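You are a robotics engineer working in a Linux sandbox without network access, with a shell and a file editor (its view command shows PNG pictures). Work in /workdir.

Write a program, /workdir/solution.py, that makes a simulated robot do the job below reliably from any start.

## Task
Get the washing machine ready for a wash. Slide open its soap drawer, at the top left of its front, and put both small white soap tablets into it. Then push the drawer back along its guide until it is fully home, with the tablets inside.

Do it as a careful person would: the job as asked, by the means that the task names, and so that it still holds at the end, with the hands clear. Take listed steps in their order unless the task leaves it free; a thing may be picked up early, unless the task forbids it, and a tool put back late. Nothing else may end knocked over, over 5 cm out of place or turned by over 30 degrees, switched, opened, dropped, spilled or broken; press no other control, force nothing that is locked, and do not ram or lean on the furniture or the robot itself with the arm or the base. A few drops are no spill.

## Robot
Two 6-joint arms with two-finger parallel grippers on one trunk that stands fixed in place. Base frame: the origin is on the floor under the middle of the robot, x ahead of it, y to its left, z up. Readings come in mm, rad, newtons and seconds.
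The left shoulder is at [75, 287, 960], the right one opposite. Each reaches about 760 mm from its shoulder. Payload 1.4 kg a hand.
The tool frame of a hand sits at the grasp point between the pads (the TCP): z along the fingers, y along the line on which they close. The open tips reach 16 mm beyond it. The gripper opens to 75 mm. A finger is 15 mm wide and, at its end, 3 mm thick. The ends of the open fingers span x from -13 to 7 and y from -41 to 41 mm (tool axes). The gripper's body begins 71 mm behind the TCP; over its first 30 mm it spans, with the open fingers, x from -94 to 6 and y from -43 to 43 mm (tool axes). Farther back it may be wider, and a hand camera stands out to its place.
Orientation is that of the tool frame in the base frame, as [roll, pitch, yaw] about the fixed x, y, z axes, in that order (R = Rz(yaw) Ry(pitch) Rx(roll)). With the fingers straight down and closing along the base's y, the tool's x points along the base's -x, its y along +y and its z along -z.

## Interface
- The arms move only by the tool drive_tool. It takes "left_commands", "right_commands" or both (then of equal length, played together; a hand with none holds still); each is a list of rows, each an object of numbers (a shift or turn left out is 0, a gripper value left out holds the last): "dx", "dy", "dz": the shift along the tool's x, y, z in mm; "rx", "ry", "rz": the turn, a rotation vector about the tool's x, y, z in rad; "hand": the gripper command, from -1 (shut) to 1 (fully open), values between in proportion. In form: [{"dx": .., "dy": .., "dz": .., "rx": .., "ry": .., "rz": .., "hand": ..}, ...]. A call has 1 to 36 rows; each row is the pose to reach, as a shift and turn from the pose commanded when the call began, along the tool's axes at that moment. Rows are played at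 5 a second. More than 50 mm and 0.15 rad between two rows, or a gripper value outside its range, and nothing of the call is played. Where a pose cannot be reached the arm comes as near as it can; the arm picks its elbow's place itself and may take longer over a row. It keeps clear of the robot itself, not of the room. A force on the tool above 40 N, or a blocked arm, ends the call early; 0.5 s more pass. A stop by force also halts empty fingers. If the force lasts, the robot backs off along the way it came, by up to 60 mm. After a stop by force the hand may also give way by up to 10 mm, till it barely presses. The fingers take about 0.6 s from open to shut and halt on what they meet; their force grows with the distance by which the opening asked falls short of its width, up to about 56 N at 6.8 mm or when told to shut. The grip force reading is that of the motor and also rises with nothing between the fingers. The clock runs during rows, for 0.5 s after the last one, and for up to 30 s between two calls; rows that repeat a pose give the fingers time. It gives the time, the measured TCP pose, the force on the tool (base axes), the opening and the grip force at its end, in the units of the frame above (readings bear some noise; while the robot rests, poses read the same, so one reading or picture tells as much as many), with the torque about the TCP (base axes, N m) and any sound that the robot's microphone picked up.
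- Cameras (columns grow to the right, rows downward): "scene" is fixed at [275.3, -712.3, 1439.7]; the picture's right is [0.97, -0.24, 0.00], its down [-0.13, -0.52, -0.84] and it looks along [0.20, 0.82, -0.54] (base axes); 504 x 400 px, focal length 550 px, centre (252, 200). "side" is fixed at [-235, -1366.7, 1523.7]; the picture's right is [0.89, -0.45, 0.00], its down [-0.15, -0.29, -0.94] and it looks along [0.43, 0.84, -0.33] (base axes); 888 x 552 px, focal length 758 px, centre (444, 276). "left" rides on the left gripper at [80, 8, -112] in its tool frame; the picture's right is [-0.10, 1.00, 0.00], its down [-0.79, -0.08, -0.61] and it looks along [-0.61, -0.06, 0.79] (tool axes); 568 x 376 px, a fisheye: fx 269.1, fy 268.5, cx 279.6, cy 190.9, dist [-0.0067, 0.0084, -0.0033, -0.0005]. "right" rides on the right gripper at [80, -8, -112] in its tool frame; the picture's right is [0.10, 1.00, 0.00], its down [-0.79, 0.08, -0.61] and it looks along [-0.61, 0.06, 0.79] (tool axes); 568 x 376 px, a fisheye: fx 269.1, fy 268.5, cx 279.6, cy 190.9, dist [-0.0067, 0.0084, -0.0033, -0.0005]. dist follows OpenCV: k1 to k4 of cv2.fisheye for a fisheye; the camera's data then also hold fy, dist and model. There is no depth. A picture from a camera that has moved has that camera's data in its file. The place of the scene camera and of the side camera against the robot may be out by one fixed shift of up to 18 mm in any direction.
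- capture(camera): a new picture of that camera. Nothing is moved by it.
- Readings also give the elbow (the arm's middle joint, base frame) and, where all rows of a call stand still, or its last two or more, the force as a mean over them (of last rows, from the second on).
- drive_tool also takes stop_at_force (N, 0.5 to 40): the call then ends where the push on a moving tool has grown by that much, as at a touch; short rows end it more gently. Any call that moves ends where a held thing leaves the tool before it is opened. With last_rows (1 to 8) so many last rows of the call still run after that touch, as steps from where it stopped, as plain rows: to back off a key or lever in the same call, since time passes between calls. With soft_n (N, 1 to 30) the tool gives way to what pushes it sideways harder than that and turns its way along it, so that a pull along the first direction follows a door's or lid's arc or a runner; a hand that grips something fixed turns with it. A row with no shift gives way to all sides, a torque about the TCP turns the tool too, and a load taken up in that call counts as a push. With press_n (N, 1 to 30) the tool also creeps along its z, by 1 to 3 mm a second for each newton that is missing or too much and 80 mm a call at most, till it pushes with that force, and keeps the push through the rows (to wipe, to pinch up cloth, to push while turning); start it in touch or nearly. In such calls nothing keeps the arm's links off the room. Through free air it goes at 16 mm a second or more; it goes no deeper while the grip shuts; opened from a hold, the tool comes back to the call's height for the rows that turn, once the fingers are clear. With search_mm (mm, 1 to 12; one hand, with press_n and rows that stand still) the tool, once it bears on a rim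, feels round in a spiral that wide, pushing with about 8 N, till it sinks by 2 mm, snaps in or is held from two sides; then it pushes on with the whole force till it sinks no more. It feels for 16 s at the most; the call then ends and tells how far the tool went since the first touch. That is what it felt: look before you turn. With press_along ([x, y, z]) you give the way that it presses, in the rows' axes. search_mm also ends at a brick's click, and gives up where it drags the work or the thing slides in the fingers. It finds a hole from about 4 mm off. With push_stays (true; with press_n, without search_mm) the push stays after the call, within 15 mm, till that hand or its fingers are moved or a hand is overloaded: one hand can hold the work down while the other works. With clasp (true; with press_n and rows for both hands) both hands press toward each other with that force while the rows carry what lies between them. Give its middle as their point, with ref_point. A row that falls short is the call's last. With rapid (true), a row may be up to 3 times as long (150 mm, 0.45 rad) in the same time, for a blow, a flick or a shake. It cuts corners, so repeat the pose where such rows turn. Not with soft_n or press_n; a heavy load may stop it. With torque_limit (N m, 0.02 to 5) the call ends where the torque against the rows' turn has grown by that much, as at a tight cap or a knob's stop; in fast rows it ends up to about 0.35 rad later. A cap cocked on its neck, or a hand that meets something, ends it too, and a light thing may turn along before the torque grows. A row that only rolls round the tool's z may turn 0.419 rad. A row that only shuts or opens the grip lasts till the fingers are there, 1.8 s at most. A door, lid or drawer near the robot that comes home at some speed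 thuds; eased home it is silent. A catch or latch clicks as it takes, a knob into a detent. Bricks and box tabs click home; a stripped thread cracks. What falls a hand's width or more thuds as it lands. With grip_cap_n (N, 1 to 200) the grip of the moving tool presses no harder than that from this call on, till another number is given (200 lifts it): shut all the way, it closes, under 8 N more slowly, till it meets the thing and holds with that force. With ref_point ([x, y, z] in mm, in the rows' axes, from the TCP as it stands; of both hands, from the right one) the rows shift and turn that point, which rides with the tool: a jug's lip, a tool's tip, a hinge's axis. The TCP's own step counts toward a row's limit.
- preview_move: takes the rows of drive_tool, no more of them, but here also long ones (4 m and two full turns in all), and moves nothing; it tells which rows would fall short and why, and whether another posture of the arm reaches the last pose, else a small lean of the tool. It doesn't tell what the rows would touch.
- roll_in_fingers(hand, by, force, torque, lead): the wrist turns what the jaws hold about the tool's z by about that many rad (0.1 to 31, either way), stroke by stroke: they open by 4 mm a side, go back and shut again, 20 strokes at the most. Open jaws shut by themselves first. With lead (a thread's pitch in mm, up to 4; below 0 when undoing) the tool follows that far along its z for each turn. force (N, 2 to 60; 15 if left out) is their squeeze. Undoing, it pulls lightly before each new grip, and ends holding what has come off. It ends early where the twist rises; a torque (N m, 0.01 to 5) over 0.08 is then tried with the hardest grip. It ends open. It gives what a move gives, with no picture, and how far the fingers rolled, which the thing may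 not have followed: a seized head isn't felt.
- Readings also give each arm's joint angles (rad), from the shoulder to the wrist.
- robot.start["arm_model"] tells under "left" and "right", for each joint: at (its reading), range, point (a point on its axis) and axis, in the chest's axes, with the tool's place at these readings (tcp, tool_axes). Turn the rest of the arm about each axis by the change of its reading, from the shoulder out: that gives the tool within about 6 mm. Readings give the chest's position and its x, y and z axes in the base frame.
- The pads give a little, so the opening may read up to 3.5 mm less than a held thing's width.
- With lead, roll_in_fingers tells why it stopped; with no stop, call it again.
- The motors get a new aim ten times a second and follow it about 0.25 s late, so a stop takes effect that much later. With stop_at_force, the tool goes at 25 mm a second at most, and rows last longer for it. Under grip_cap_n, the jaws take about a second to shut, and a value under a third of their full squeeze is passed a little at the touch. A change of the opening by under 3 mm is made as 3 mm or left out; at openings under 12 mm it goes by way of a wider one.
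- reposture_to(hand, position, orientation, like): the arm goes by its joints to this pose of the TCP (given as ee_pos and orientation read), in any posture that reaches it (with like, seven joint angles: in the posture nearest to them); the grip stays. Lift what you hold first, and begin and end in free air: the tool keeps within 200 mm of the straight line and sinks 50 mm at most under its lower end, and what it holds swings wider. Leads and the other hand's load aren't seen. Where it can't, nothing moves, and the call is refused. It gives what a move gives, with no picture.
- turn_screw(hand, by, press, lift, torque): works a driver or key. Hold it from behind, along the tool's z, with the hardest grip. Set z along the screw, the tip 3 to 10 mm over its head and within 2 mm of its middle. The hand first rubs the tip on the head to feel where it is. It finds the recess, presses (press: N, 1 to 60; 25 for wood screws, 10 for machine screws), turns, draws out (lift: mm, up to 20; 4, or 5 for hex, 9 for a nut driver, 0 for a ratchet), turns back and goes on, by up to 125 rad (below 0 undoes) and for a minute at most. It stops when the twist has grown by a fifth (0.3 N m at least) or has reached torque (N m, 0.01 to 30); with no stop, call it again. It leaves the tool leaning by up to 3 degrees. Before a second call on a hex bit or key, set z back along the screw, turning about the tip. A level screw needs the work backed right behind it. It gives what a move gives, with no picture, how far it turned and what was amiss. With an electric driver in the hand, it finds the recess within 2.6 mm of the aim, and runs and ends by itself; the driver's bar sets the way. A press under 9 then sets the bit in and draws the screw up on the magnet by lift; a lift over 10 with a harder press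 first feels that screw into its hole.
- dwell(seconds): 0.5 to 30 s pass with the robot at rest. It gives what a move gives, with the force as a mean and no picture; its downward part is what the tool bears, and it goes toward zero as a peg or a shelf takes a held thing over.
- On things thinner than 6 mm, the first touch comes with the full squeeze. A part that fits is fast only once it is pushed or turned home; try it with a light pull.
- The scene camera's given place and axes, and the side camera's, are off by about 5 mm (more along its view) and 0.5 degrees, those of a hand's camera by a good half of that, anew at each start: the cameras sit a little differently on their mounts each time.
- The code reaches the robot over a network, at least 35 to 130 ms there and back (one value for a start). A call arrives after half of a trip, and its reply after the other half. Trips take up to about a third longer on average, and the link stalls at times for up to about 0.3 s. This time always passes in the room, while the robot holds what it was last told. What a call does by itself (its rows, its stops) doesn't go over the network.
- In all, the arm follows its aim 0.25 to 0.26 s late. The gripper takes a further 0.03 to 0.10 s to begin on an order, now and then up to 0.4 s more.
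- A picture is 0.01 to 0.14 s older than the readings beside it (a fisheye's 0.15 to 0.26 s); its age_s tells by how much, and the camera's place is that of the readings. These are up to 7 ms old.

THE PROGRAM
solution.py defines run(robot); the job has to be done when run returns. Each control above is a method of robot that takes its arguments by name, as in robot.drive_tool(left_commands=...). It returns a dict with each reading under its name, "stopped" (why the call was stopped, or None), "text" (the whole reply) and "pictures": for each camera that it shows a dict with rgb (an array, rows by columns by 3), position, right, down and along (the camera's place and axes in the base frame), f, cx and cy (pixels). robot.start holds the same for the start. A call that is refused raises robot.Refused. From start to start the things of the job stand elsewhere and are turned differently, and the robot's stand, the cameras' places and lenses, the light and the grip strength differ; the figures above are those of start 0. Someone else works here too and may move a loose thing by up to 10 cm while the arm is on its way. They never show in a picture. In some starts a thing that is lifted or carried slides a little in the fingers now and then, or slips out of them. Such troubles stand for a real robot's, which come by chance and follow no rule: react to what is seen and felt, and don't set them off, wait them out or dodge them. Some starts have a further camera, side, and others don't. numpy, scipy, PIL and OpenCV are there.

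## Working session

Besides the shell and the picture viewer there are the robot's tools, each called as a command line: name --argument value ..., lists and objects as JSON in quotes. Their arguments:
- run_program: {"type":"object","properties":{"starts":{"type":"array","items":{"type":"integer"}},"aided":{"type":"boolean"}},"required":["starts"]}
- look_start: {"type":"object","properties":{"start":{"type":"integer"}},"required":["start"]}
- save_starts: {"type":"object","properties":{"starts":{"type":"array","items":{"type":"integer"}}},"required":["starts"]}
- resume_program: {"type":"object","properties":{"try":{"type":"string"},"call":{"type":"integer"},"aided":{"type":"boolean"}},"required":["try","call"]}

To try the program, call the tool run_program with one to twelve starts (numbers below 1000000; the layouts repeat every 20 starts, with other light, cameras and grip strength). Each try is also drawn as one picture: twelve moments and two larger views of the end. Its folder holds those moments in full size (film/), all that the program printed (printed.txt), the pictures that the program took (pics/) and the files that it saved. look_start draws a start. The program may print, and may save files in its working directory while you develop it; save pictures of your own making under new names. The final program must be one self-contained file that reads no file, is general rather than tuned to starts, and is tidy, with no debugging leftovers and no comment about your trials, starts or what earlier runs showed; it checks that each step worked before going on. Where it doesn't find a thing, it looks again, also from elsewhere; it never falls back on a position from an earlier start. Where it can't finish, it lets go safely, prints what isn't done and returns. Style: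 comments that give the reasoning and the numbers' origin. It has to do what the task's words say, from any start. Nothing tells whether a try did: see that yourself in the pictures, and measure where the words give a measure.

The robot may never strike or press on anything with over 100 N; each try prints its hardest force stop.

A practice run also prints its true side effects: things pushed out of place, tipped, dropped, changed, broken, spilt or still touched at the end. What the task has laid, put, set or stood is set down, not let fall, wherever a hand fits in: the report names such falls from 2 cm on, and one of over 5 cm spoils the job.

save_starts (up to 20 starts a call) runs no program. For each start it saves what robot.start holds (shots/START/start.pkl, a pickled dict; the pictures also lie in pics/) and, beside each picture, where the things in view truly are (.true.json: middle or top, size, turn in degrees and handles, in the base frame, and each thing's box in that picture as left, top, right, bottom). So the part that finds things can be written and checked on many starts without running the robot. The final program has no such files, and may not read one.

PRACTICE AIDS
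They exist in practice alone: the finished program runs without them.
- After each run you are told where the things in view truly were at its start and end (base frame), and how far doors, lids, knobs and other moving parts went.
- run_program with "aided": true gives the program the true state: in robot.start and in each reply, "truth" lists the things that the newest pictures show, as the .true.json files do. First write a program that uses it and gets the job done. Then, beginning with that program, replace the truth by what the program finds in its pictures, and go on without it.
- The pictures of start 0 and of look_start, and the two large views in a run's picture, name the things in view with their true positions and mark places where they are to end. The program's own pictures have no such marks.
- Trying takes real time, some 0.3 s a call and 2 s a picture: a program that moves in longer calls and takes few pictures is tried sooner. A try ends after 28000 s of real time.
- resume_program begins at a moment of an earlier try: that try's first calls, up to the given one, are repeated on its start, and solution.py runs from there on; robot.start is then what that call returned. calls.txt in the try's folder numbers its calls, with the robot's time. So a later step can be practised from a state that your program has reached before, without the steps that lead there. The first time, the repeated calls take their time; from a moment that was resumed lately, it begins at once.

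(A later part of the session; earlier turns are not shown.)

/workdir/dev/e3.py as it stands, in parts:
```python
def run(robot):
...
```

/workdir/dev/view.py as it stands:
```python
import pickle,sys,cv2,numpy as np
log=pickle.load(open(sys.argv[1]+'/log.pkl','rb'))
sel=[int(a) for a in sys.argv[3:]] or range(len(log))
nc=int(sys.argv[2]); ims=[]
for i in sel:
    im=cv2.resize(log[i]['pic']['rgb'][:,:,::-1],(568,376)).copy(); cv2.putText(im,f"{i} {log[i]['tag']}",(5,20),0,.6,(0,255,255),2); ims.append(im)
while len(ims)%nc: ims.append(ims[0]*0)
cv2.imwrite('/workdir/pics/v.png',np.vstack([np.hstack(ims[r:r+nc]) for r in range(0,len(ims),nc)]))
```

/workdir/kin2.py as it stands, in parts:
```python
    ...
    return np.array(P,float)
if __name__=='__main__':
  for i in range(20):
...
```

```bash
cd /workdir; python3 dev/view.py runs/004_start12 3 5 6 7 8 9 10 11 12 13; python3 -c "
import pickle
log=pickle.load(open('runs/004_start12/log.pkl','rb'))
seen=set()
for l in log:
    for t in l['truth']:
        if t['name'] not in seen or 'inside' in t['name']: seen.add(t['name']); print(t)
"; ls runs/004_start12/film
```

```text
{'name': 'washing machine soap drawer', 'centre': [631.0, -156.0, 770.0], 'handles': [[560.0, -79.0, 751.0]], 'moves': 'slides', 'axis': [-0.71, 0.71, 0.0], 'now': 0.0, 'shut_open': [0.0, 200.0]}
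{'name': 'dishwasher tablet', 'centre': [629.0, -130.0, 857.0], 'size': [36.0, 24.0, 14.0], 'yaw': 151.0, 'tilt': 0, 'foot_top_z': [850.0, 864.0]}
{'name': 'washing machine program dial', 'centre': [439.0, -219.0, 776.0], 'handles': [[438.0, -218.0, 776.0]], 'moves': 'turns', 'axis': [0.71, -0.71, 0.0], 'pivot': [446.0, -227.0, 776.0], 'now': -0.0, 'shut_open': [0.0, 315.0]}
{'name': 'washing machine power button', 'centre': [335.0, -335.0, 760.0], 'handles': [[334.0, -334.0, 760.0]], 'moves': 'slides', 'axis': [0.71, -0.71, 0.0], 'now': -0.0, 'shut_open': [0.0, 2.0]}
{'name': 'washing machine start button', 'centre': [261.0, -409.0, 760.0], 'handles': [[260.0, -408.0, 760.0]], 'moves': 'slides', 'axis': [0.71, -0.71, 0.0], 'now': -0.0, 'shut_open': [0.0, 2.0]}
{'name': 'face cloth', 'centre': [617.0, -403.0, 853.0], 'corners': [[828.0, -407.0, 853.0], [615.0, -192.0, 853.0], [395.0, -401.0, 853.0], [607.0, -616.0, 853.0]], 'top_z': 855.0, 'own_corners': [[395.0, -401.0, 853.0], [607.0, -616.0, 853.0], [828.0, -407.0, 853.0], [615.0, -192.0, 853.0]], 'lies_open': 1.0}
{'name': 'washing machine door', 'centre': [439.0, -230.0, 442.0], 'handles': [[241.0, -322.0, 442.0]], 'moves': 'turns', 'axis': [0.0, 0.0, -1.0], 'pivot': [601.0, -55.0, 442.0], 'now': 0.0, 'shut_open': [0.0, 130.0]}
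{'name': 'washing machine soap drawer inside', 'top': [553.0, -16.0, 741.0], 'size': [80.0, 150.0], 'yaw': -135.0}
{'name': 'washing machine soap drawer inside', 'top': [553.0, -16.0, 741.0], 'size': [80.0, 150.0], 'yaw': -135.0}
{'name': 'washing machine soap drawer inside', 'top': [553.0, -16.0, 741.0], 'size': [80.0, 150.0], 'yaw': -135.0}
{'name': 'washing machine soap drawer inside', 'top': [553.0, -16.0, 741.0], 'size': [80.0, 150.0], 'yaw': -135.0}
{'name': 'washing machine soap drawer inside', 'top': [553.0, -16.0, 741.0], 'size': [80.0, 150.0], 'yaw': -135.0}
{'name': 'bread board', 'centre': [240.0, 424.0, 1165.0], 'size': [180.0, 392.0, 18.0], 'yaw': -45.0, 'tilt': 90, 'foot_top_z': [969.0, 1361.0], 'handles': [[241.0, 425.0, 1279.0]]}
{'name': 'washing machine soap drawer inside', 'top': [553.0, -16.0, 741.0], 'size': [80.0, 150.0], 'yaw': -135.0}
{'name': 'washing machine soap drawer inside', 'top': [553.0, -16.0, 741.0], 'size': [80.0, 150.0], 'yaw': -135.0}
{'name': 'washing machine soap drawer inside', 'top': [553.0, -16.0, 741.0], 'size': [80.0, 150.0], 'yaw': -135.0}
{'name': 'washing machine soap drawer inside', 'top': [553.0, -16.0, 741.0], 'size': [80.0, 150.0], 'yaw': -135.0}
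{'name': 'washing machine soap drawer inside', 'top': [553.0, -16.0, 741.0], 'size': [80.0, 150.0], 'yaw': -135.0}
{'name': 'washing machine soap drawer inside', 'top': [553.0, -16.0, 741.0], 'size': [80.0, 150.0], 'yaw': -135.0}
{'name': 'washing machine soap drawer inside', 'top': [553.0, -16.0, 741.0], 'size': [80.0, 150.0], 'yaw': -135.0}
00_0s.png
01_6s.png
02_13s.png
03_13s.png
04_19s.png
05_27s.png
06_32s.png
07_32s.png
08_38s.png
09_38s.png
10_44s.png
11_48s.png
```

View /workdir/pics/v.png

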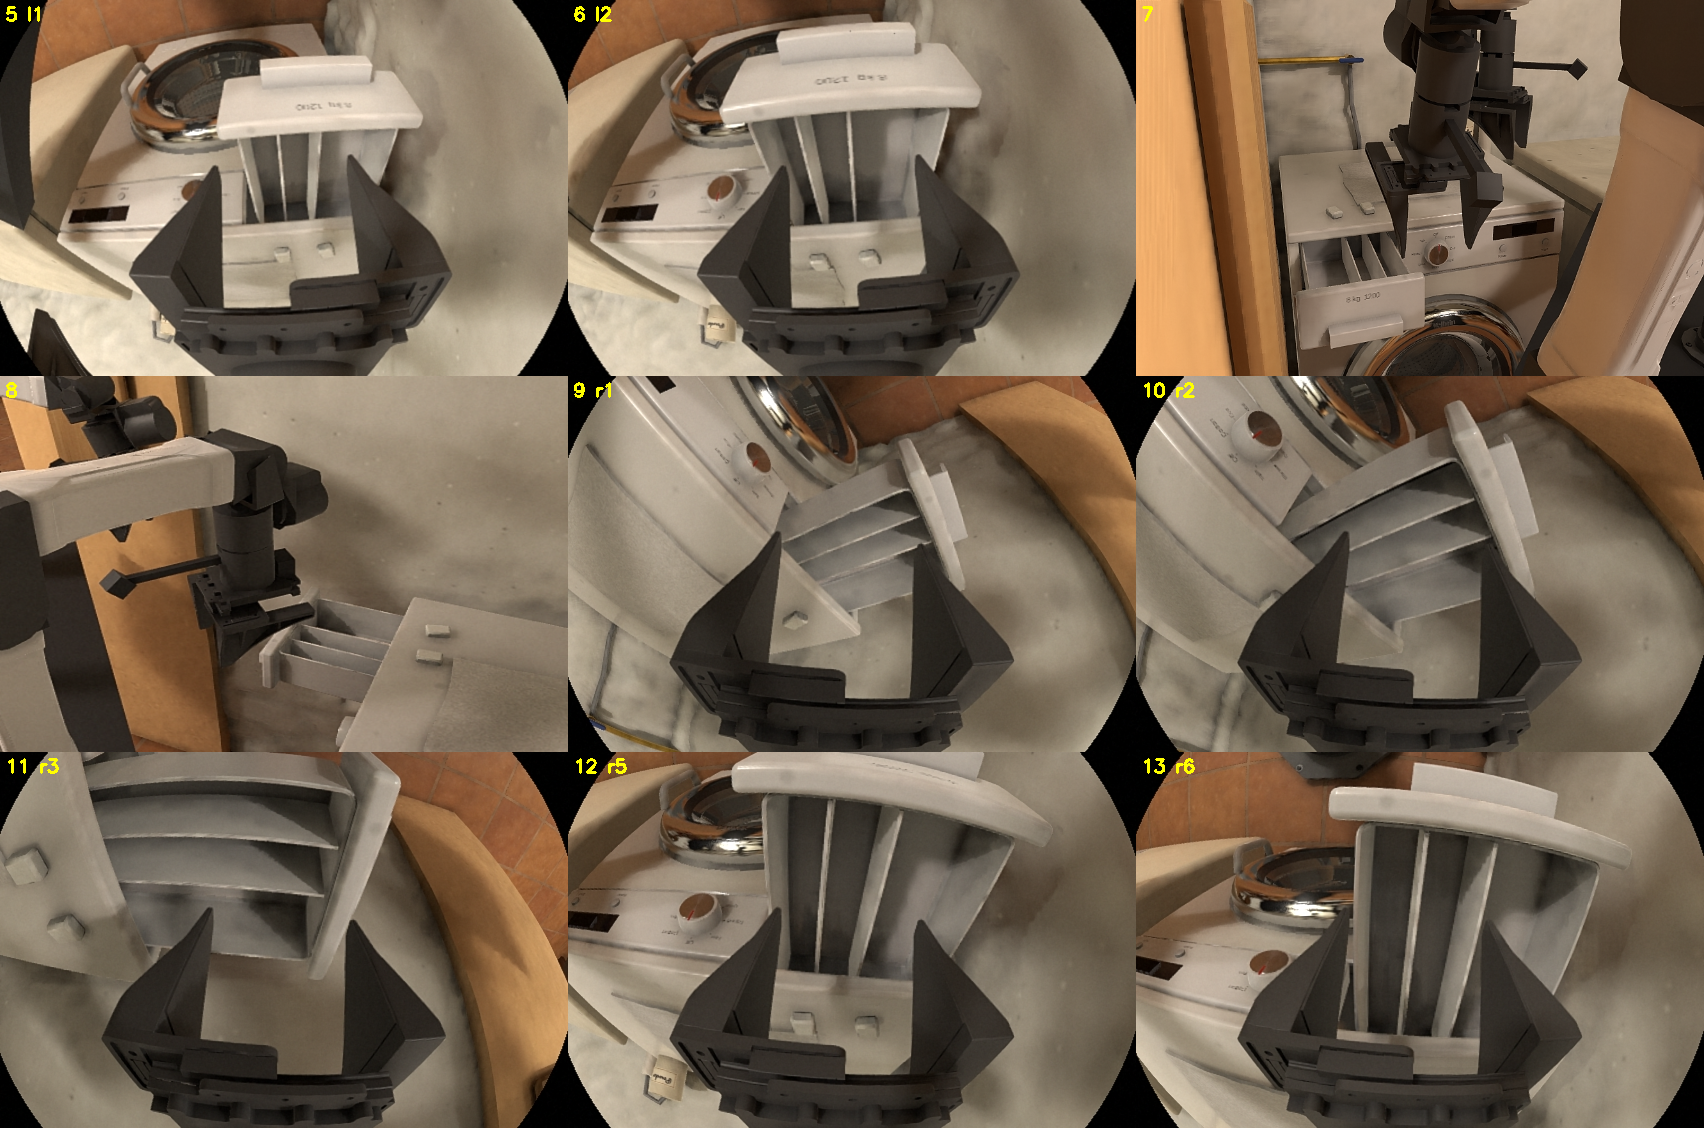

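```bash
cd /workdir; cat > dev/geo.py <<'E'
import numpy as np, cv2, pickle
from scipy.spatial.transform import Rotation as Ro
np.set_printoptions(precision=1,suppress=True,linewidth=200)
def rot(v): return Ro.from_rotvec(v).as_matrix()
def rv(R): return Ro.from_matrix(R).as_rotvec()
N=np.array([-1,1,0])/2**.5; U=np.array([-1,-1,0])/2**.5; Z=np.array([0,0,1.])
# machine frame: columns U, -N (depth), Z ; here simply (u,n,z) left-handed avoided by using d=-n
A=np.array([U,-N,Z]).T
def cam(pic,H):
    C=np.array([pic['right'],pic['down'],pic['along']]).T
    u,_,v=np.linalg.svd(C); C=u@v
    return A.T@(np.array(pic['position'])-np.array(H)*[1,1,0]), A.T@C
def proj(pic,p,C,P):
    q=(np.asarray(P,float)-p)@C
    if 'dist' not in pic: return np.stack([pic['cx']+pic['f']*q[...,0]/q[...,2],pic['cy']+pic['f']*q[...,1]/q[...,2]],-1)
    r=np.hypot(q[...,0],q[...,1])+1e-9; t=np.arctan2(r,q[...,2]); k=pic['dist']; t2=t*t
    d=t*(1+t2*(k[0]+t2*(k[1]+t2*(k[2]+t2*k[3]))))/r
    return np.stack([pic['cx']+pic['f']*d*q[...,0],pic['cy']+pic['fy']*d*q[...,1]],-1)
def ortho(pic,p,C,o,e1,e2,w,h,s):
    a,b=np.meshgrid(np.arange(int(w*s))/s,np.arange(int(h*s))/s)
    P=np.array(o)+a[...,None]*np.array(e1)+b[...,None]*np.array(e2)
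    m=proj(pic,p,C,P).astype(np.float32)
    return cv2.remap(np.ascontiguousarray(pic['rgb'][:,:,::-1]),m[...,0],m[...,1],cv2.INTER_CUBIC)
E
cat > dev/t1.py <<'E'
from geo import *
H=[560,-79,751]
log=pickle.load(open('../runs/002_start12/log.pkl','rb'))
ims=[]
for i in (0,2,11):
    pic=log[i]['pic']; p,C=cam(pic,H); print(p)
    im=ortho(pic,p,C,[-150,22,880],[1,0,0],[0,0,-1],700,200,2.5)
    for u in range(-100,550,50): cv2.line(im,(int((u+150)*2.5),0),(int((u+150)*2.5),12),(0,255,0)); cv2.putText(im,str(u),(int((u+150)*2.5),25),0,.45,(0,255,0))
    for z in range(700,880,25): cv2.line(im,(0,int((880-z)*2.5)),(12,int((880-z)*2.5)),(0,255,0)); cv2.putText(im,str(z),(14,int((880-z)*2.5)),0,.45,(0,255,0))
    cv2.drawMarker(im,(int(335*2.5),int(104*2.5)),(0,255,0))
    ims.append(im)
cv2.imwrite('../pics/v.png',np.vstack(ims))
E
cd dev; python3 t1.py
```

```text
[  53.2 -363.6  971.6]
[  50.6 -242.5  899.6]
[ 163.6 -120.8 1004.3]
```

View /workdir/pics/v.png

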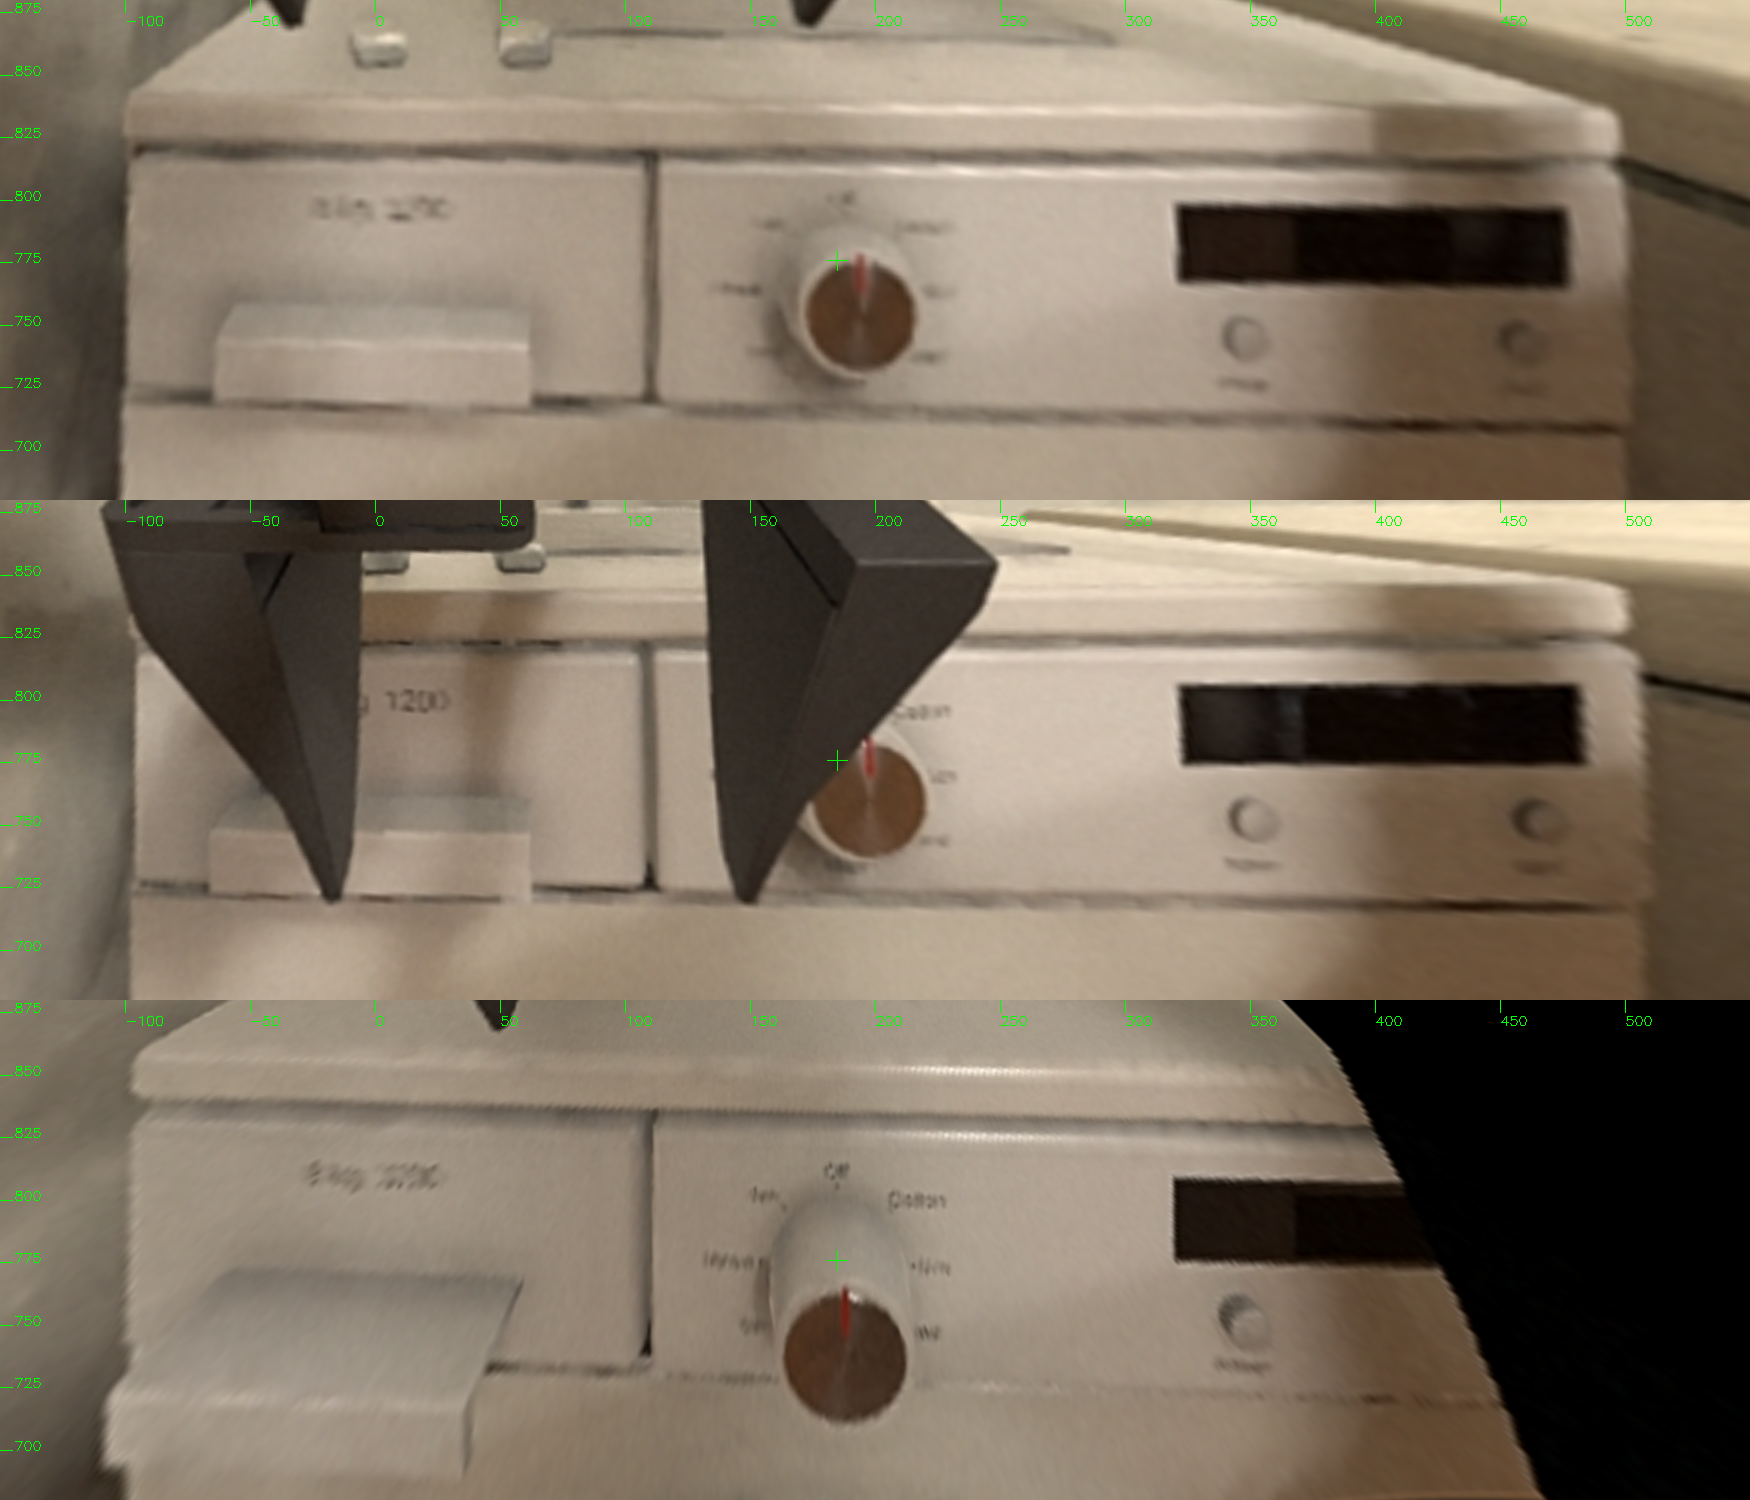

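```bash
cd /workdir; cat > dev/ba.py <<'E'
from geo import *
from scipy.optimize import least_squares
from scipy.ndimage import map_coordinates, gaussian_filter
import sys
G=dict(f=22.,zs1=826.,zs0=727.,us=110.,ul=-102.,ur=498.,du0=320.,du1=475.,dz0=776.,dz1=806.,dd=21.,cu=185.,cz=776.,cd=-2.,cr=23.,
       hu0=-60.,hu1=60.,hz1=764.,hz0=739.,hd=-2.,pt=18.,pu0=-100.,pu1=108.,pz1=824.,pz0=729.,w0=-83.,w1=2.,w2=46.,w3=90.,zr=800.,zr2=800.,top=850.,tf=24.)
def edges(g,s):
    E=[];f=g['f']
    def L(n,a,b,k): E.append((n,np.array(a,float),np.array(b,float),k))
    u0=g['ul']+8 if s<5 else g['us']+8
    L('seam1',(u0,f,g['zs1']),(g['ur']-8,f,g['zs1']),'dark'); L('seam0',(u0,f,g['zs0']),(g['ur']-8,f,g['zs0']),'dark')
    if s<5: L('seamv',(g['us'],f,g['zs0']+5),(g['us'],f,g['zs1']-5),'dark')
    c=[(g['du0'],g['dd'],g['dz0']),(g['du1'],g['dd'],g['dz0']),(g['du1'],g['dd'],g['dz1']),(g['du0'],g['dd'],g['dz1'])]
    for i in range(4): L('disp',c[i],c[(i+1)%4],'step')
    t=np.linspace(0,2*np.pi,17); c=[(g['cu']+g['cr']*np.cos(a),g['cd'],g['cz']+g['cr']*np.sin(a)) for a in t]
    for i in range(16): L('dial',c[i],c[i+1],'step')
    hd=g['hd']-s
    L('h',(g['hu0'],hd,g['hz0']),(g['hu1'],hd,g['hz0']),'step');L('h',(g['hu0'],hd,g['hz1']),(g['hu1'],hd,g['hz1']),'step')
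    for k in('hu0','hu1'): L('h',(g[k],hd,g['hz0']),(g[k],hd,g['hz1']),'step'); L('h',(g[k],hd,g['hz1']),(g[k],f-s,g['hz1']),'step')
    L('h',(g['hu0'],f-s,g['hz1']),(g['hu1'],f-s,g['hz1']),'step')
    L('left',(g['ul'],f+10,g['top']-2),(g['ul'],f+300,g['top']-2),'step')
    L('leftv',(g['ul'],f+2,450),(g['ul'],f+2,720),'step')
    if s>50:
        b=f+g['pt']-s
        for k in('w0','w1','w2','w3'):
            z=g['zr'] if k in('w0','w3') else g['zr2']
            L(k,(g[k],b+8,z),(g[k],f-5,z),'bright')
        L('pb',(g['pu0']+5,b,g['pz1']),(g['pu1']-5,b,g['pz1']),'step')
        for k in('pu0','pu1'): L('ps',(g[k],f-s+2,g['pz0']+5),(g[k],f-s+2,g['pz1']-5),'step')
        L('p0',(g['pu0']+5,f-s,g['pz0']),(g['pu1']-5,f-s,g['pz0']),'step')
        L('slab',(g['ul']+10,g['tf'],g['zs1']+2),(g['us']-10,g['tf'],g['zs1']+2),'step')
    return E
def boxes(g,s):
    f=g['f']
    return [((g['ul']+2,f+3,0),(g['ur'],600,g['top']-4)),((g['pu0']+1,f-s+2.5,g['pz0']+1),(g['pu1']-1,f+g['pt']-s-1,g['pz1']-1)),((g['hu0']+1,g['hd']-s+1,g['hz0']+1),(g['hu1']-1,f-s-1,g['hz1']-1)),
            ((g['w0'],f-s+5,738),(g['w3'],f+5,g['zr']-4)),((165,g['cd']+2,756),(205,f,796))]
def visible(p,P,B):
    v=np.ones(len(P),bool); D=P-p
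    for lo,hi in B:
        a=(np.array(lo)-p)/D; b=(np.array(hi)-p)/D
        t0=np.minimum(a,b).max(1); t1=np.maximum(a,b).min(1)
        v&=~((t0<t1)&(t0<1)&(t1>0))
    return v
def samples(g,s,ns=None):
    E=edges(g,s); ns=ns or [max(1,int(np.linalg.norm(b-a)/7)) for _,a,b,_ in E]
    P=[];T=[];K=[];Nm=[]
    for (nm,a,b,k),n in zip(E,ns):
        t=(np.arange(n)+.5)/n; P.append(a+t[:,None]*(b-a)); T+=[(b-a)/np.linalg.norm(b-a)]*n; K+=[k]*n; Nm+=[nm]*n
    return np.vstack(P),np.array(T),np.array(K),ns,np.array(Nm)
def fmask(pic):
    g=cv2.GaussianBlur(pic['rgb'].mean(2),(0,0),1); m=(g<72).astype(np.uint8); m[:150]=0; m[:,:90]=0;m[:,470:]=0
    m=cv2.morphologyEx(m,cv2.MORPH_OPEN,np.ones((3,3))); n,l=cv2.connectedComponents(m); m=(l==l[350,280])
    m[310:]=1
    yy,xx=np.mgrid[:376,:568]; m|=np.hypot(xx-280,yy-191)>280
    return cv2.dilate(m.astype(np.uint8),np.ones((9,9)))>0
def measure(im,g,R):
    pic=im['pic']; p,C=im['p'],im['C']; P,T,K,ns,Nm=samples(g,im['s'])
    x=proj(pic,p,C,P); t=proj(pic,p,C,P+T)-x; t/=np.linalg.norm(t,axis=1)[:,None]; n=np.c_[-t[:,1],t[:,0]]
    ok=visible(p,P,boxes(g,im['s']))&(x[:,0]>6)&(x[:,0]<561)&(x[:,1]>6)&(x[:,1]<369)
    xi=np.clip(x,0,[567,375]).astype(int); ok&=~im['mask'][xi[:,1],xi[:,0]]
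    o=np.arange(-R-2,R+2.01,.25)
    X=x[:,None,None]+o[None,:,None,None]*n[:,None,None]+np.arange(-2,3)[None,None,:,None]*t[:,None,None]
    I=map_coordinates(im['g'],[X[...,1],X[...,0]],order=1,mode='nearest').mean(2)
    d1=np.abs(I[:,12:-4]-I[:,4:-12]); d2=np.minimum(I[:,16:],I[:,:-16])-I[:,8:-8]; d3=I[:,8:-8]-np.maximum(I[:,16:],I[:,:-16])
    r=np.where((K=='step')[:,None],d1,np.where((K=='dark')[:,None],d2,d3)); j=r.argmax(1); w=r.max(1)
    ok&=(w>.03)&(j>0)&(j<r.shape[1]-1)
    return dict(ok=ok,x=x+o[8:-8][j][:,None]*n,n=n,w=np.minimum(w/.15,1)**.5,ns=ns,Nm=Nm)
def draw(im,g,sc=2):
    v=cv2.resize(im['pic']['rgb'][:,:,::-1],None,fx=sc,fy=sc,interpolation=cv2.INTER_CUBIC); P,T,K,ns,_=samples(g,im['s'])
    x=proj(im['pic'],im['p'],im['C'],P); vis=visible(im['p'],P,boxes(g,im['s']))
    for q,k in zip(x[vis],K[vis]): cv2.circle(v,tuple(((q+.5)*sc-.5).round().astype(int).tolist()),1,{'step':(0,255,0),'dark':(0,0,255),'bright':(255,0,0)}[k],-1)
    return v
def load(run,idx,H):
    log=pickle.load(open(f'../runs/{run}/log.pkl','rb')); out=[]
    for i in idx:
        pic=log[i]['pic']; p,C=cam(pic,H)
        s=[t['now'] for t in log[i]['truth'] if t['name'].endswith('drawer')]; s=s[0] if s else 177.1
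        out.append(dict(pic=pic,p=p,C=C,p0=p,C0=C,s=s,g=np.log(gaussian_filter(pic['rgb'].mean(2),.6)+10),mask=fmask(pic),name=f'{run[:3]}_{i}'))
    return out
def fit1(im,g,R):
    m=measure(im,g,R); P=samples(g,im['s'])[0][m['ok']]
    def f(v):
        e=((proj(im['pic'],im['p0']+v[:3],rot(v[3:])@im['C0'],P)-m['x'][m['ok']])*m['n'][m['ok']]).sum(1)*m['w'][m['ok']]
        return np.r_[e,v[:3]/4,v[3:]/.02]
    r=least_squares(f,np.r_[im['p']-im['p0'],rv(im['C']@im['C0'].T)],loss='cauchy',f_scale=R/3,x_scale=[1,1,1,.005,.005,.005])
    im['p']=im['p0']+r.x[:3]; im['C']=rot(r.x[3:])@im['C0']; return r.x
if __name__=='__main__':
    H=[560,-79,751]
    ims=load('002_start12',[0,2,4,11],H)+load('004_start12',[1,5,6,9,10,11,12,13],H)
    for im in ims:
        for R in (10,6,4): v=fit1(im,G,R)
        print(im['name'],v[:3],np.degrees(v[3:]))
    cv2.imwrite('../pics/v.png',np.vstack([np.hstack([draw(ims[i],G,1.7) for i in r]) for r in ((0,3),(6,8),(9,11))]))
E
cd dev; python3 ba.py
```

```text
002_0 [  0.7 -12.1 -12.7] [ 3.  -0.5  0.4]
002_2 [ 7.3 -8.8 -5.4] [2.2 0.7 1.3]
002_4 [  6.1 -18.7 -19.7] [ 5.9 -1.   1.6]
002_11 [ 1.9 -2.9 -9.4] [ 1.  -0.2  0.6]
004_1 [  0.  -13.6  -3.7] [ 2.5 -1.1  0.6]
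004_5 [ 8.7 -3.7  0.1] [1.  1.1 1.2]
004_6 [ 7.3 -4.1 -1.3] [1.  1.1 1.1]
004_9 [  8.2  -4.  -14.8] [1.7 0.8 0.9]
004_10 [  5.9  -2.8 -14. ] [1.8 0.4 0.8]
004_11 [ -5.9 -13.3  -1.3] [ 3.1 -3.5 -0.4]
004_12 [  0.2  -5.4 -12.4] [ 1.4 -0.1  1. ]
004_13 [  1.6 -14.4 -18.1] [4.  0.4 0.7]/workdir/dev/ba.py:67: RuntimeWarning: invalid value encountered in sqrt
  return dict(ok=ok,x=x+o[8:-8][j][:,None]*n,n=n,w=np.minimum(w/.15,1)**.5,ns=ns,Nm=Nm)
```

View /workdir/pics/v.png

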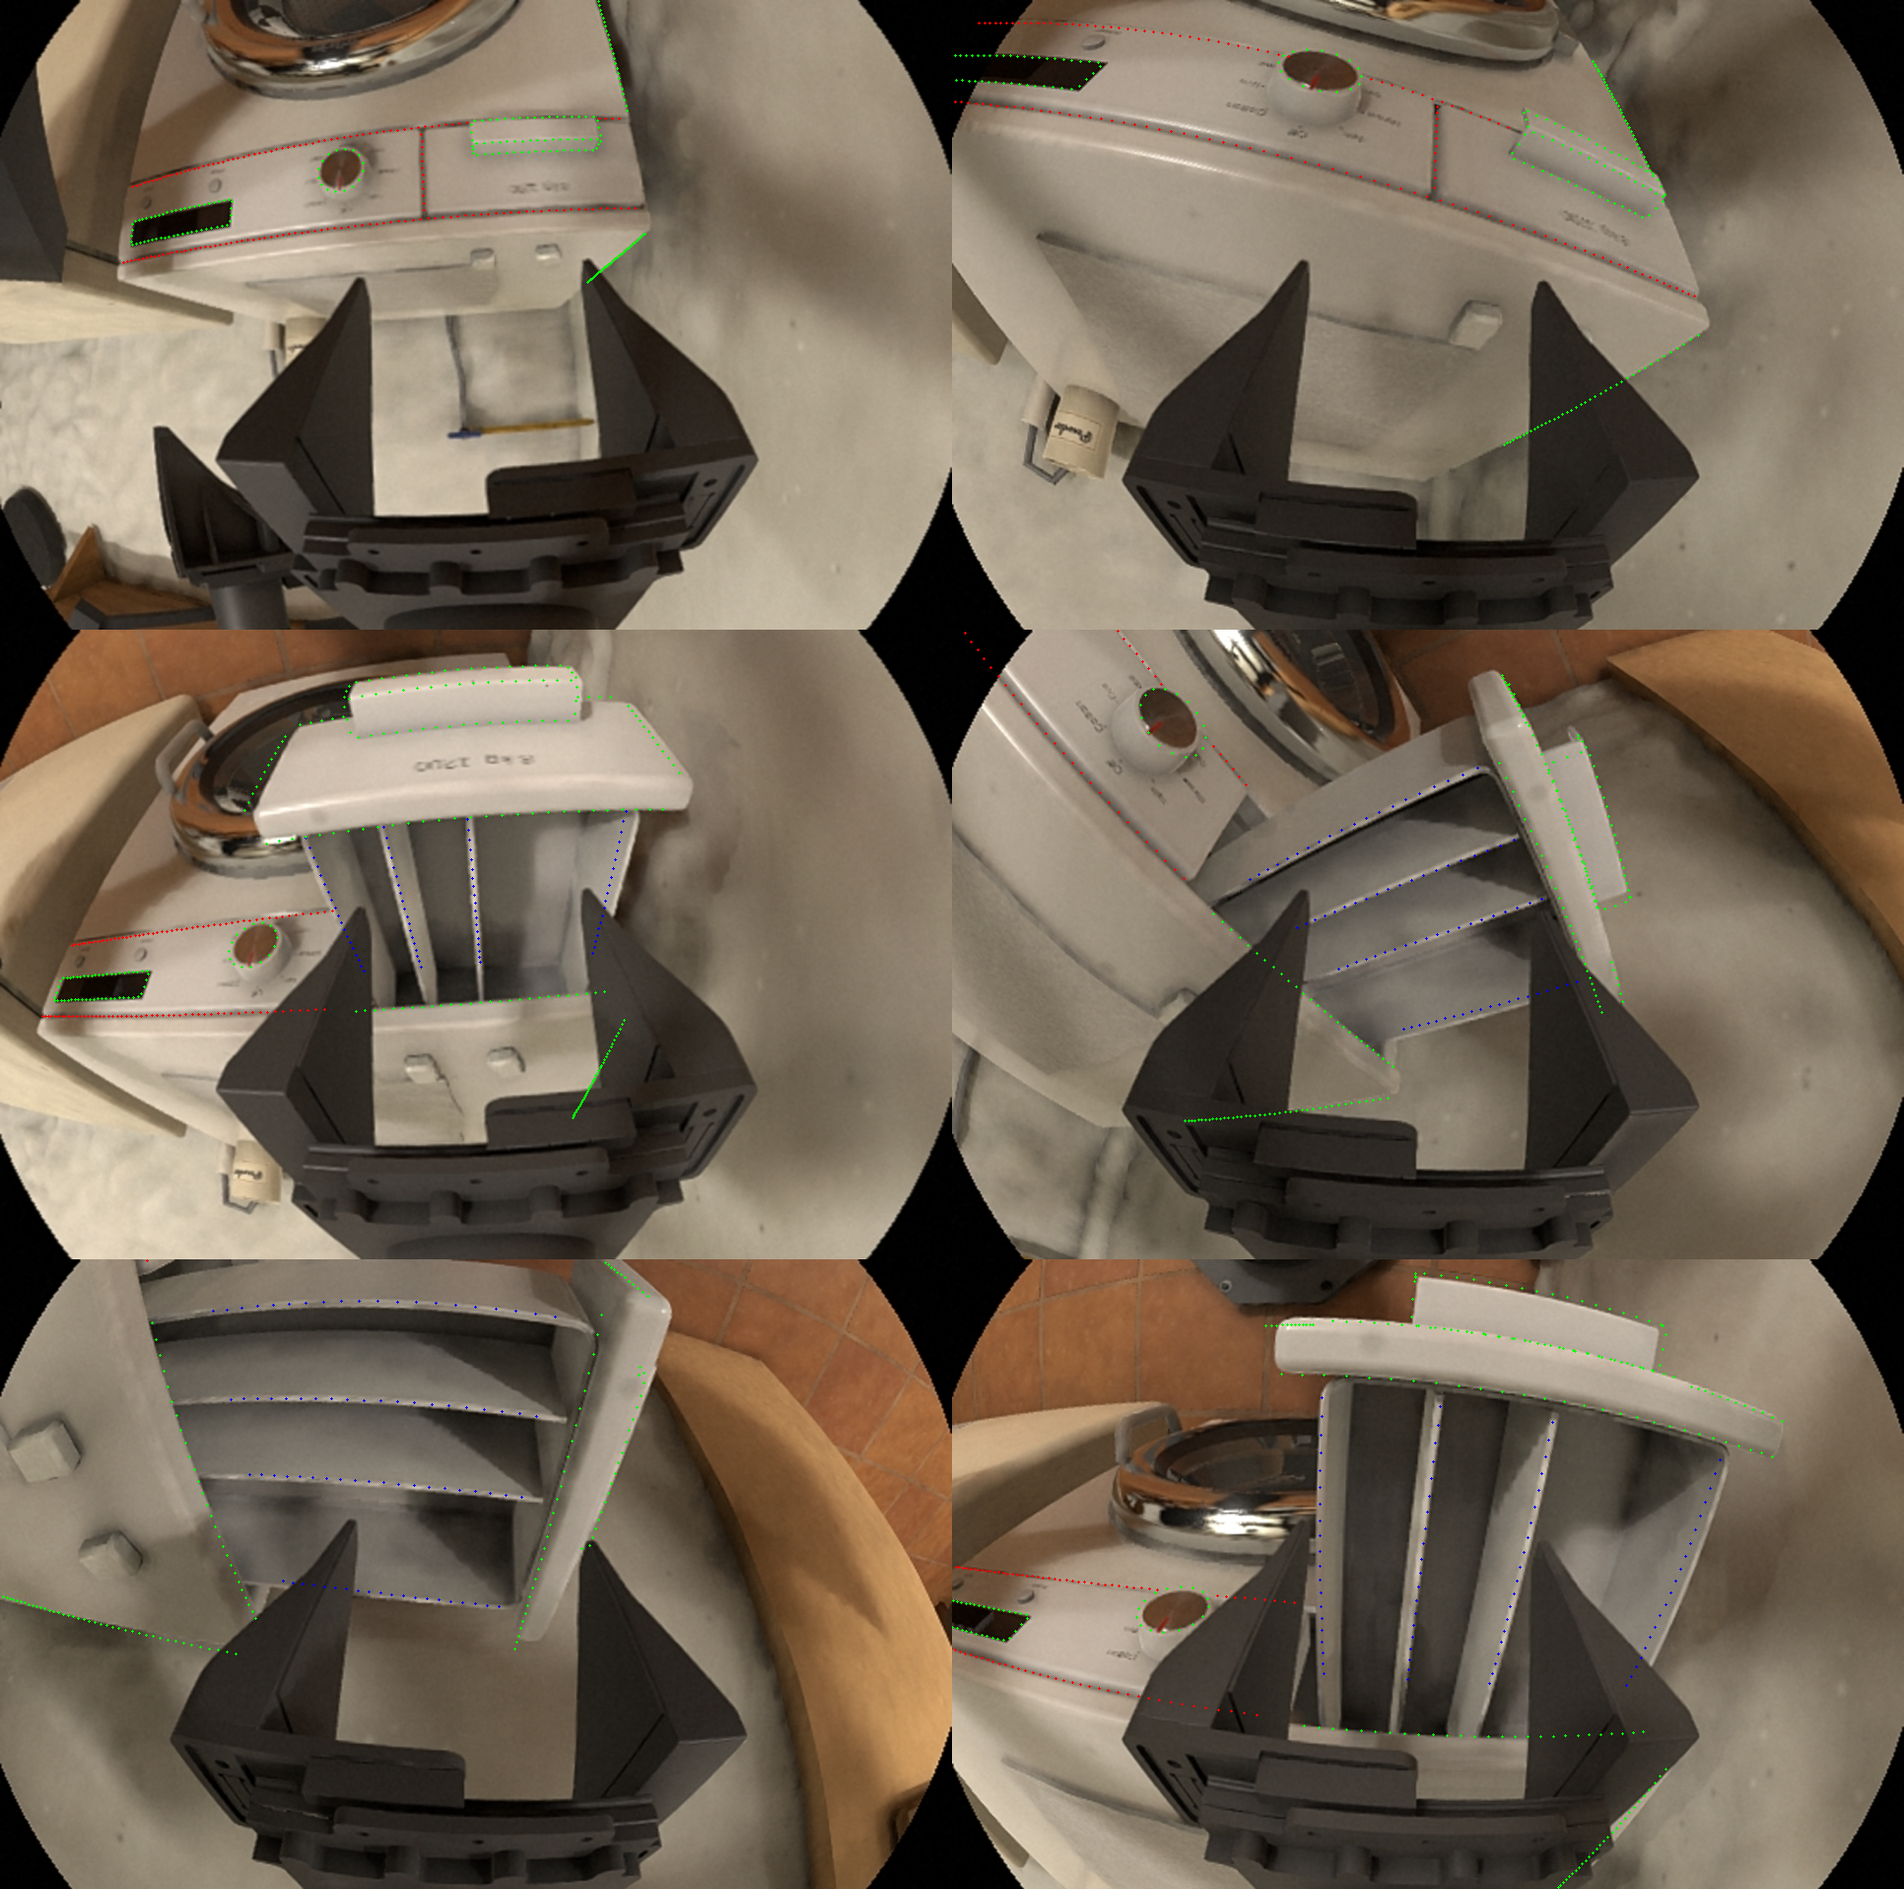

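```bash
cd /workdir; cat > dev/ba2.py <<'E'
from ba import *
import warnings; warnings.simplefilter('ignore')
from scipy.sparse import lil_matrix
H=[560,-79,751]
ims=load('002_start12',[0,1,2,3,4,7,9,10,11,12],H)+load('004_start12',[0,1,3,4,5,6,9,10,11,12,13,14],H)+load('003_start12',[0,1,12,15,16],H)
G.update(f=24,dd=23,cd=0,hd=0,tf=25,w0=-84,w3=91,zr=808,zr2=800,pt=16,pz0=731,hu0=-58,hu1=58)
for im in ims:
    for R in (12,8,5): v=fit1(im,G,R)
free=[k for k in G if k not in('f','cu','cz','top','ur')]
for it,R in enumerate((6,5,4,3,3,2.5,2.5)):
    ms=[measure(im,G,R) for im in ims]; g0=np.array([G[k] for k in free])
    def f(v):
        g=dict(G); g.update(zip(free,v[:len(free)])); out=[]; cache={}
        for i,(im,m) in enumerate(zip(ims,ms)):
            w=v[len(free)+6*i:][:6]; key=(im['s'],tuple(m['ns']))
            if key not in cache: cache[key]=samples(g,im['s'],m['ns'])[0]
            P=cache[key][m['ok']]
            e=((proj(im['pic'],im['p0']+w[:3],rot(w[3:])@im['C0'],P)-m['x'][m['ok']])*m['n'][m['ok']]).sum(1)*m['w'][m['ok']]
            out.append(np.r_[e,w[:3]/8,w[3:]/.04])
        f.l=[len(o) for o in out]
        return np.concatenate(out+[(v[:len(free)]-g0)/10])
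    v0=np.concatenate([g0]+[np.r_[im['p']-im['p0'],rv(im['C']@im['C0'].T)] for im in ims])
    v=v0.copy(); nf=len(free)
    for k in range(4):
        e=f(v); J=np.zeros((len(e),len(v))); off=np.r_[0,np.cumsum(f.l)]
        for j in range(nf): d=v*0; d[j]=.01; J[:,j]=(f(v+d)-e)/.01
        for j in range(6):
            h=.01 if j<3 else 1e-4; d=v*0; d[nf+j::6]=h; de=(f(v+d)-e)/h
            for i in range(len(ims)): J[off[i]:off[i+1],nf+6*i+j]=de[off[i]:off[i+1]]
        w=1/(1+(e/(R/4))**2); v-=np.linalg.solve(J.T@(J*w[:,None]),J.T@(e*w))
    G.update(zip(free,v[:nf]))
    for i,im in enumerate(ims): w=v[nf+6*i:][:6]; im['p']=im['p0']+w[:3]; im['C']=rot(w[3:])@im['C0']
    print(R,np.median(abs(e)))
print({k:round(float(v),1) for k,v in G.items()})
for im in ims:
    dR=im['C']@im['C0'].T
    tcp=np.array([0,-13.,137.5]); 
    print(im['name'],im['p']-im['p0'],np.degrees(rv(dR)),'tcp',im['p']+im['C']@[0,-3,138]-im['p0']-im['C0']@[0,-3,138])
pickle.dump((G,ims),open('ba.pkl','wb'))
cv2.imwrite('../pics/v.png',np.vstack([np.hstack([draw(ims[i],G,1.7) for i in r]) for r in ((11,9),(15,17),(18,20))]))
E
cd dev; time python3 ba2.py
```

```text
6 0.3046285738125965
5 0.2932288616758904
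4 0.26479151589805916
3 0.2512661866905968
3 0.2529042658275944
2.5 0.24623269647394475
2.5 0.24889707072828232
{'f': 24.0, 'zs1': 827.7, 'zs0': 727.0, 'us': 110.0, 'ul': -105.3, 'ur': 498.0, 'du0': 313.0, 'du1': 456.4, 'dz0': 782.1, 'dz1': 810.5, 'dd': 20.9, 'cu': 185.0, 'cz': 776.0, 'cd': 1.7, 'cr': 20.2, 'hu0': -57.1, 'hu1': 62.8, 'hz1': 766.1, 'hz0': 742.6, 'hd': -1.1, 'pt': 20.3, 'pu0': -101.3, 'pu1': 108.0, 'pz1': 822.0, 'pz0': 732.1, 'w0': -79.0, 'w1': 2.0, 'w2': 46.0, 'w3': 90.7, 'zr': 813.9, 'zr2': 800.0, 'top': 850.0, 'tf': 24.8}
002_0 [14.8 -4.6 -3. ] [1.8 0.2 2.1] tcp [ 9.7 -3.8  1.2]
002_1 [13.3 -1.6  0.3] [1.2 1.1 2.3] tcp [7.2 0.1 2.6]
002_2 [13.2 -3.   1. ] [1.1 0.9 2.3] tcp [ 7.2 -1.6  3.1]
002_3 [ 8.1 -7.6  5. ] [ 0.7 -1.   1.8] tcp [ 5.5 -4.5  7.7]
002_4 [ 6.9 -8.9  2.5] [ 1.1 -1.   1.5] tcp [ 5.  -6.   5.8]
002_7 [ 5.9 -9.2  1.8] [ 0.9 -1.   1.3] tcp [ 4.3 -6.7  4.9]
002_9 [  2.7  -1.2 -11.7] [0.8 0.8 1.2] tcp [  0.  -1. -10.]
002_10 [  3.1   1.  -10.9] [0.8 0.6 0.9] tcp [ 1.   1.  -9.2]
002_11 [ 4.4  1.1 -9.6] [0.9 0.2 1. ] tcp [ 2.1  1.6 -7.8]
002_12 [ -2.6   5.3 -25.9] [1.1 2.5 1.5] tcp [ -6.1   3.2 -19.8]
004_0 [  5.8 -12.4   0.2] [ 2.1 -0.5  1.6] tcp [ 3.8 -7.9  4.4]
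004_1 [  5.2 -10.4   2.1] [ 1.  -0.5  1.4] tcp [ 3.5 -7.3  4.4]
004_3 [ 5.7 -7.3 -6.1] [ 3.9 -0.7  2.2] tcp [ 2.8 -0.   1.3]
004_4 [ 4.2 -9.8 -2.8] [ 2.9 -0.3  1.3] tcp [ 2.4 -4.7  2.2]
004_5 [17.  -2.5  0.8] [1.2 1.7 2.1] tcp [10.5 -0.5  3. ]
004_6 [16.6 -2.   1.4] [0.8 1.6 2.1] tcp [10.2 -0.6  2.8]
004_9 [  1.1   0.4 -11.3] [1.1 0.5 0.9] tcp [-0.6  0.9 -9.5]
004_10 [  1.9   0.5 -11.2] [1.3 0.5 0.8] tcp [ 0.3  1.5 -9.2]
004_11 [-0.9 -2.  -5.8] [ 1.3 -0.4  0.5] tcp [-0.3 -0.9 -6.6]
004_12 [ 4.9 -0.2 -8. ] [0.4 0.1 1.4] tcp [ 2.4  0.3 -7.2]
004_13 [  5.3  -3.3 -10.1] [1.1 0.6 1.4] tcp [ 2.5 -1.1 -8.8]
004_14 [  7.1   3.  -10.8] [ 1.2  1.3 -0.4] tcp [ 5.7  5.  -8. ]
003_0 [ 2.2 -8.   8.2] [-0.5 -1.3  0.6] tcp [ 2.4 -7.7  9.1]
003_1 [  5.6 -12.3  -0.9] [ 2.2 -0.6  1.5] tcp [ 3.5 -8.4  3.8]
003_12 [14.9 -3.9 -0.1] [1.6 1.3 2.2] tcp [ 8.7 -1.6  3. ]
003_15 [  2.    1.4 -10.5] [0.9 0.7 1. ] tcp [-0.   1.5 -8.6]
003_16 [  2.2   0.7 -10.3] [1.  0.5 1. ] tcp [ 0.6  0.9 -8.7]
real	0m8.983s
user	0m11.377s
sys	0m0.448s
```

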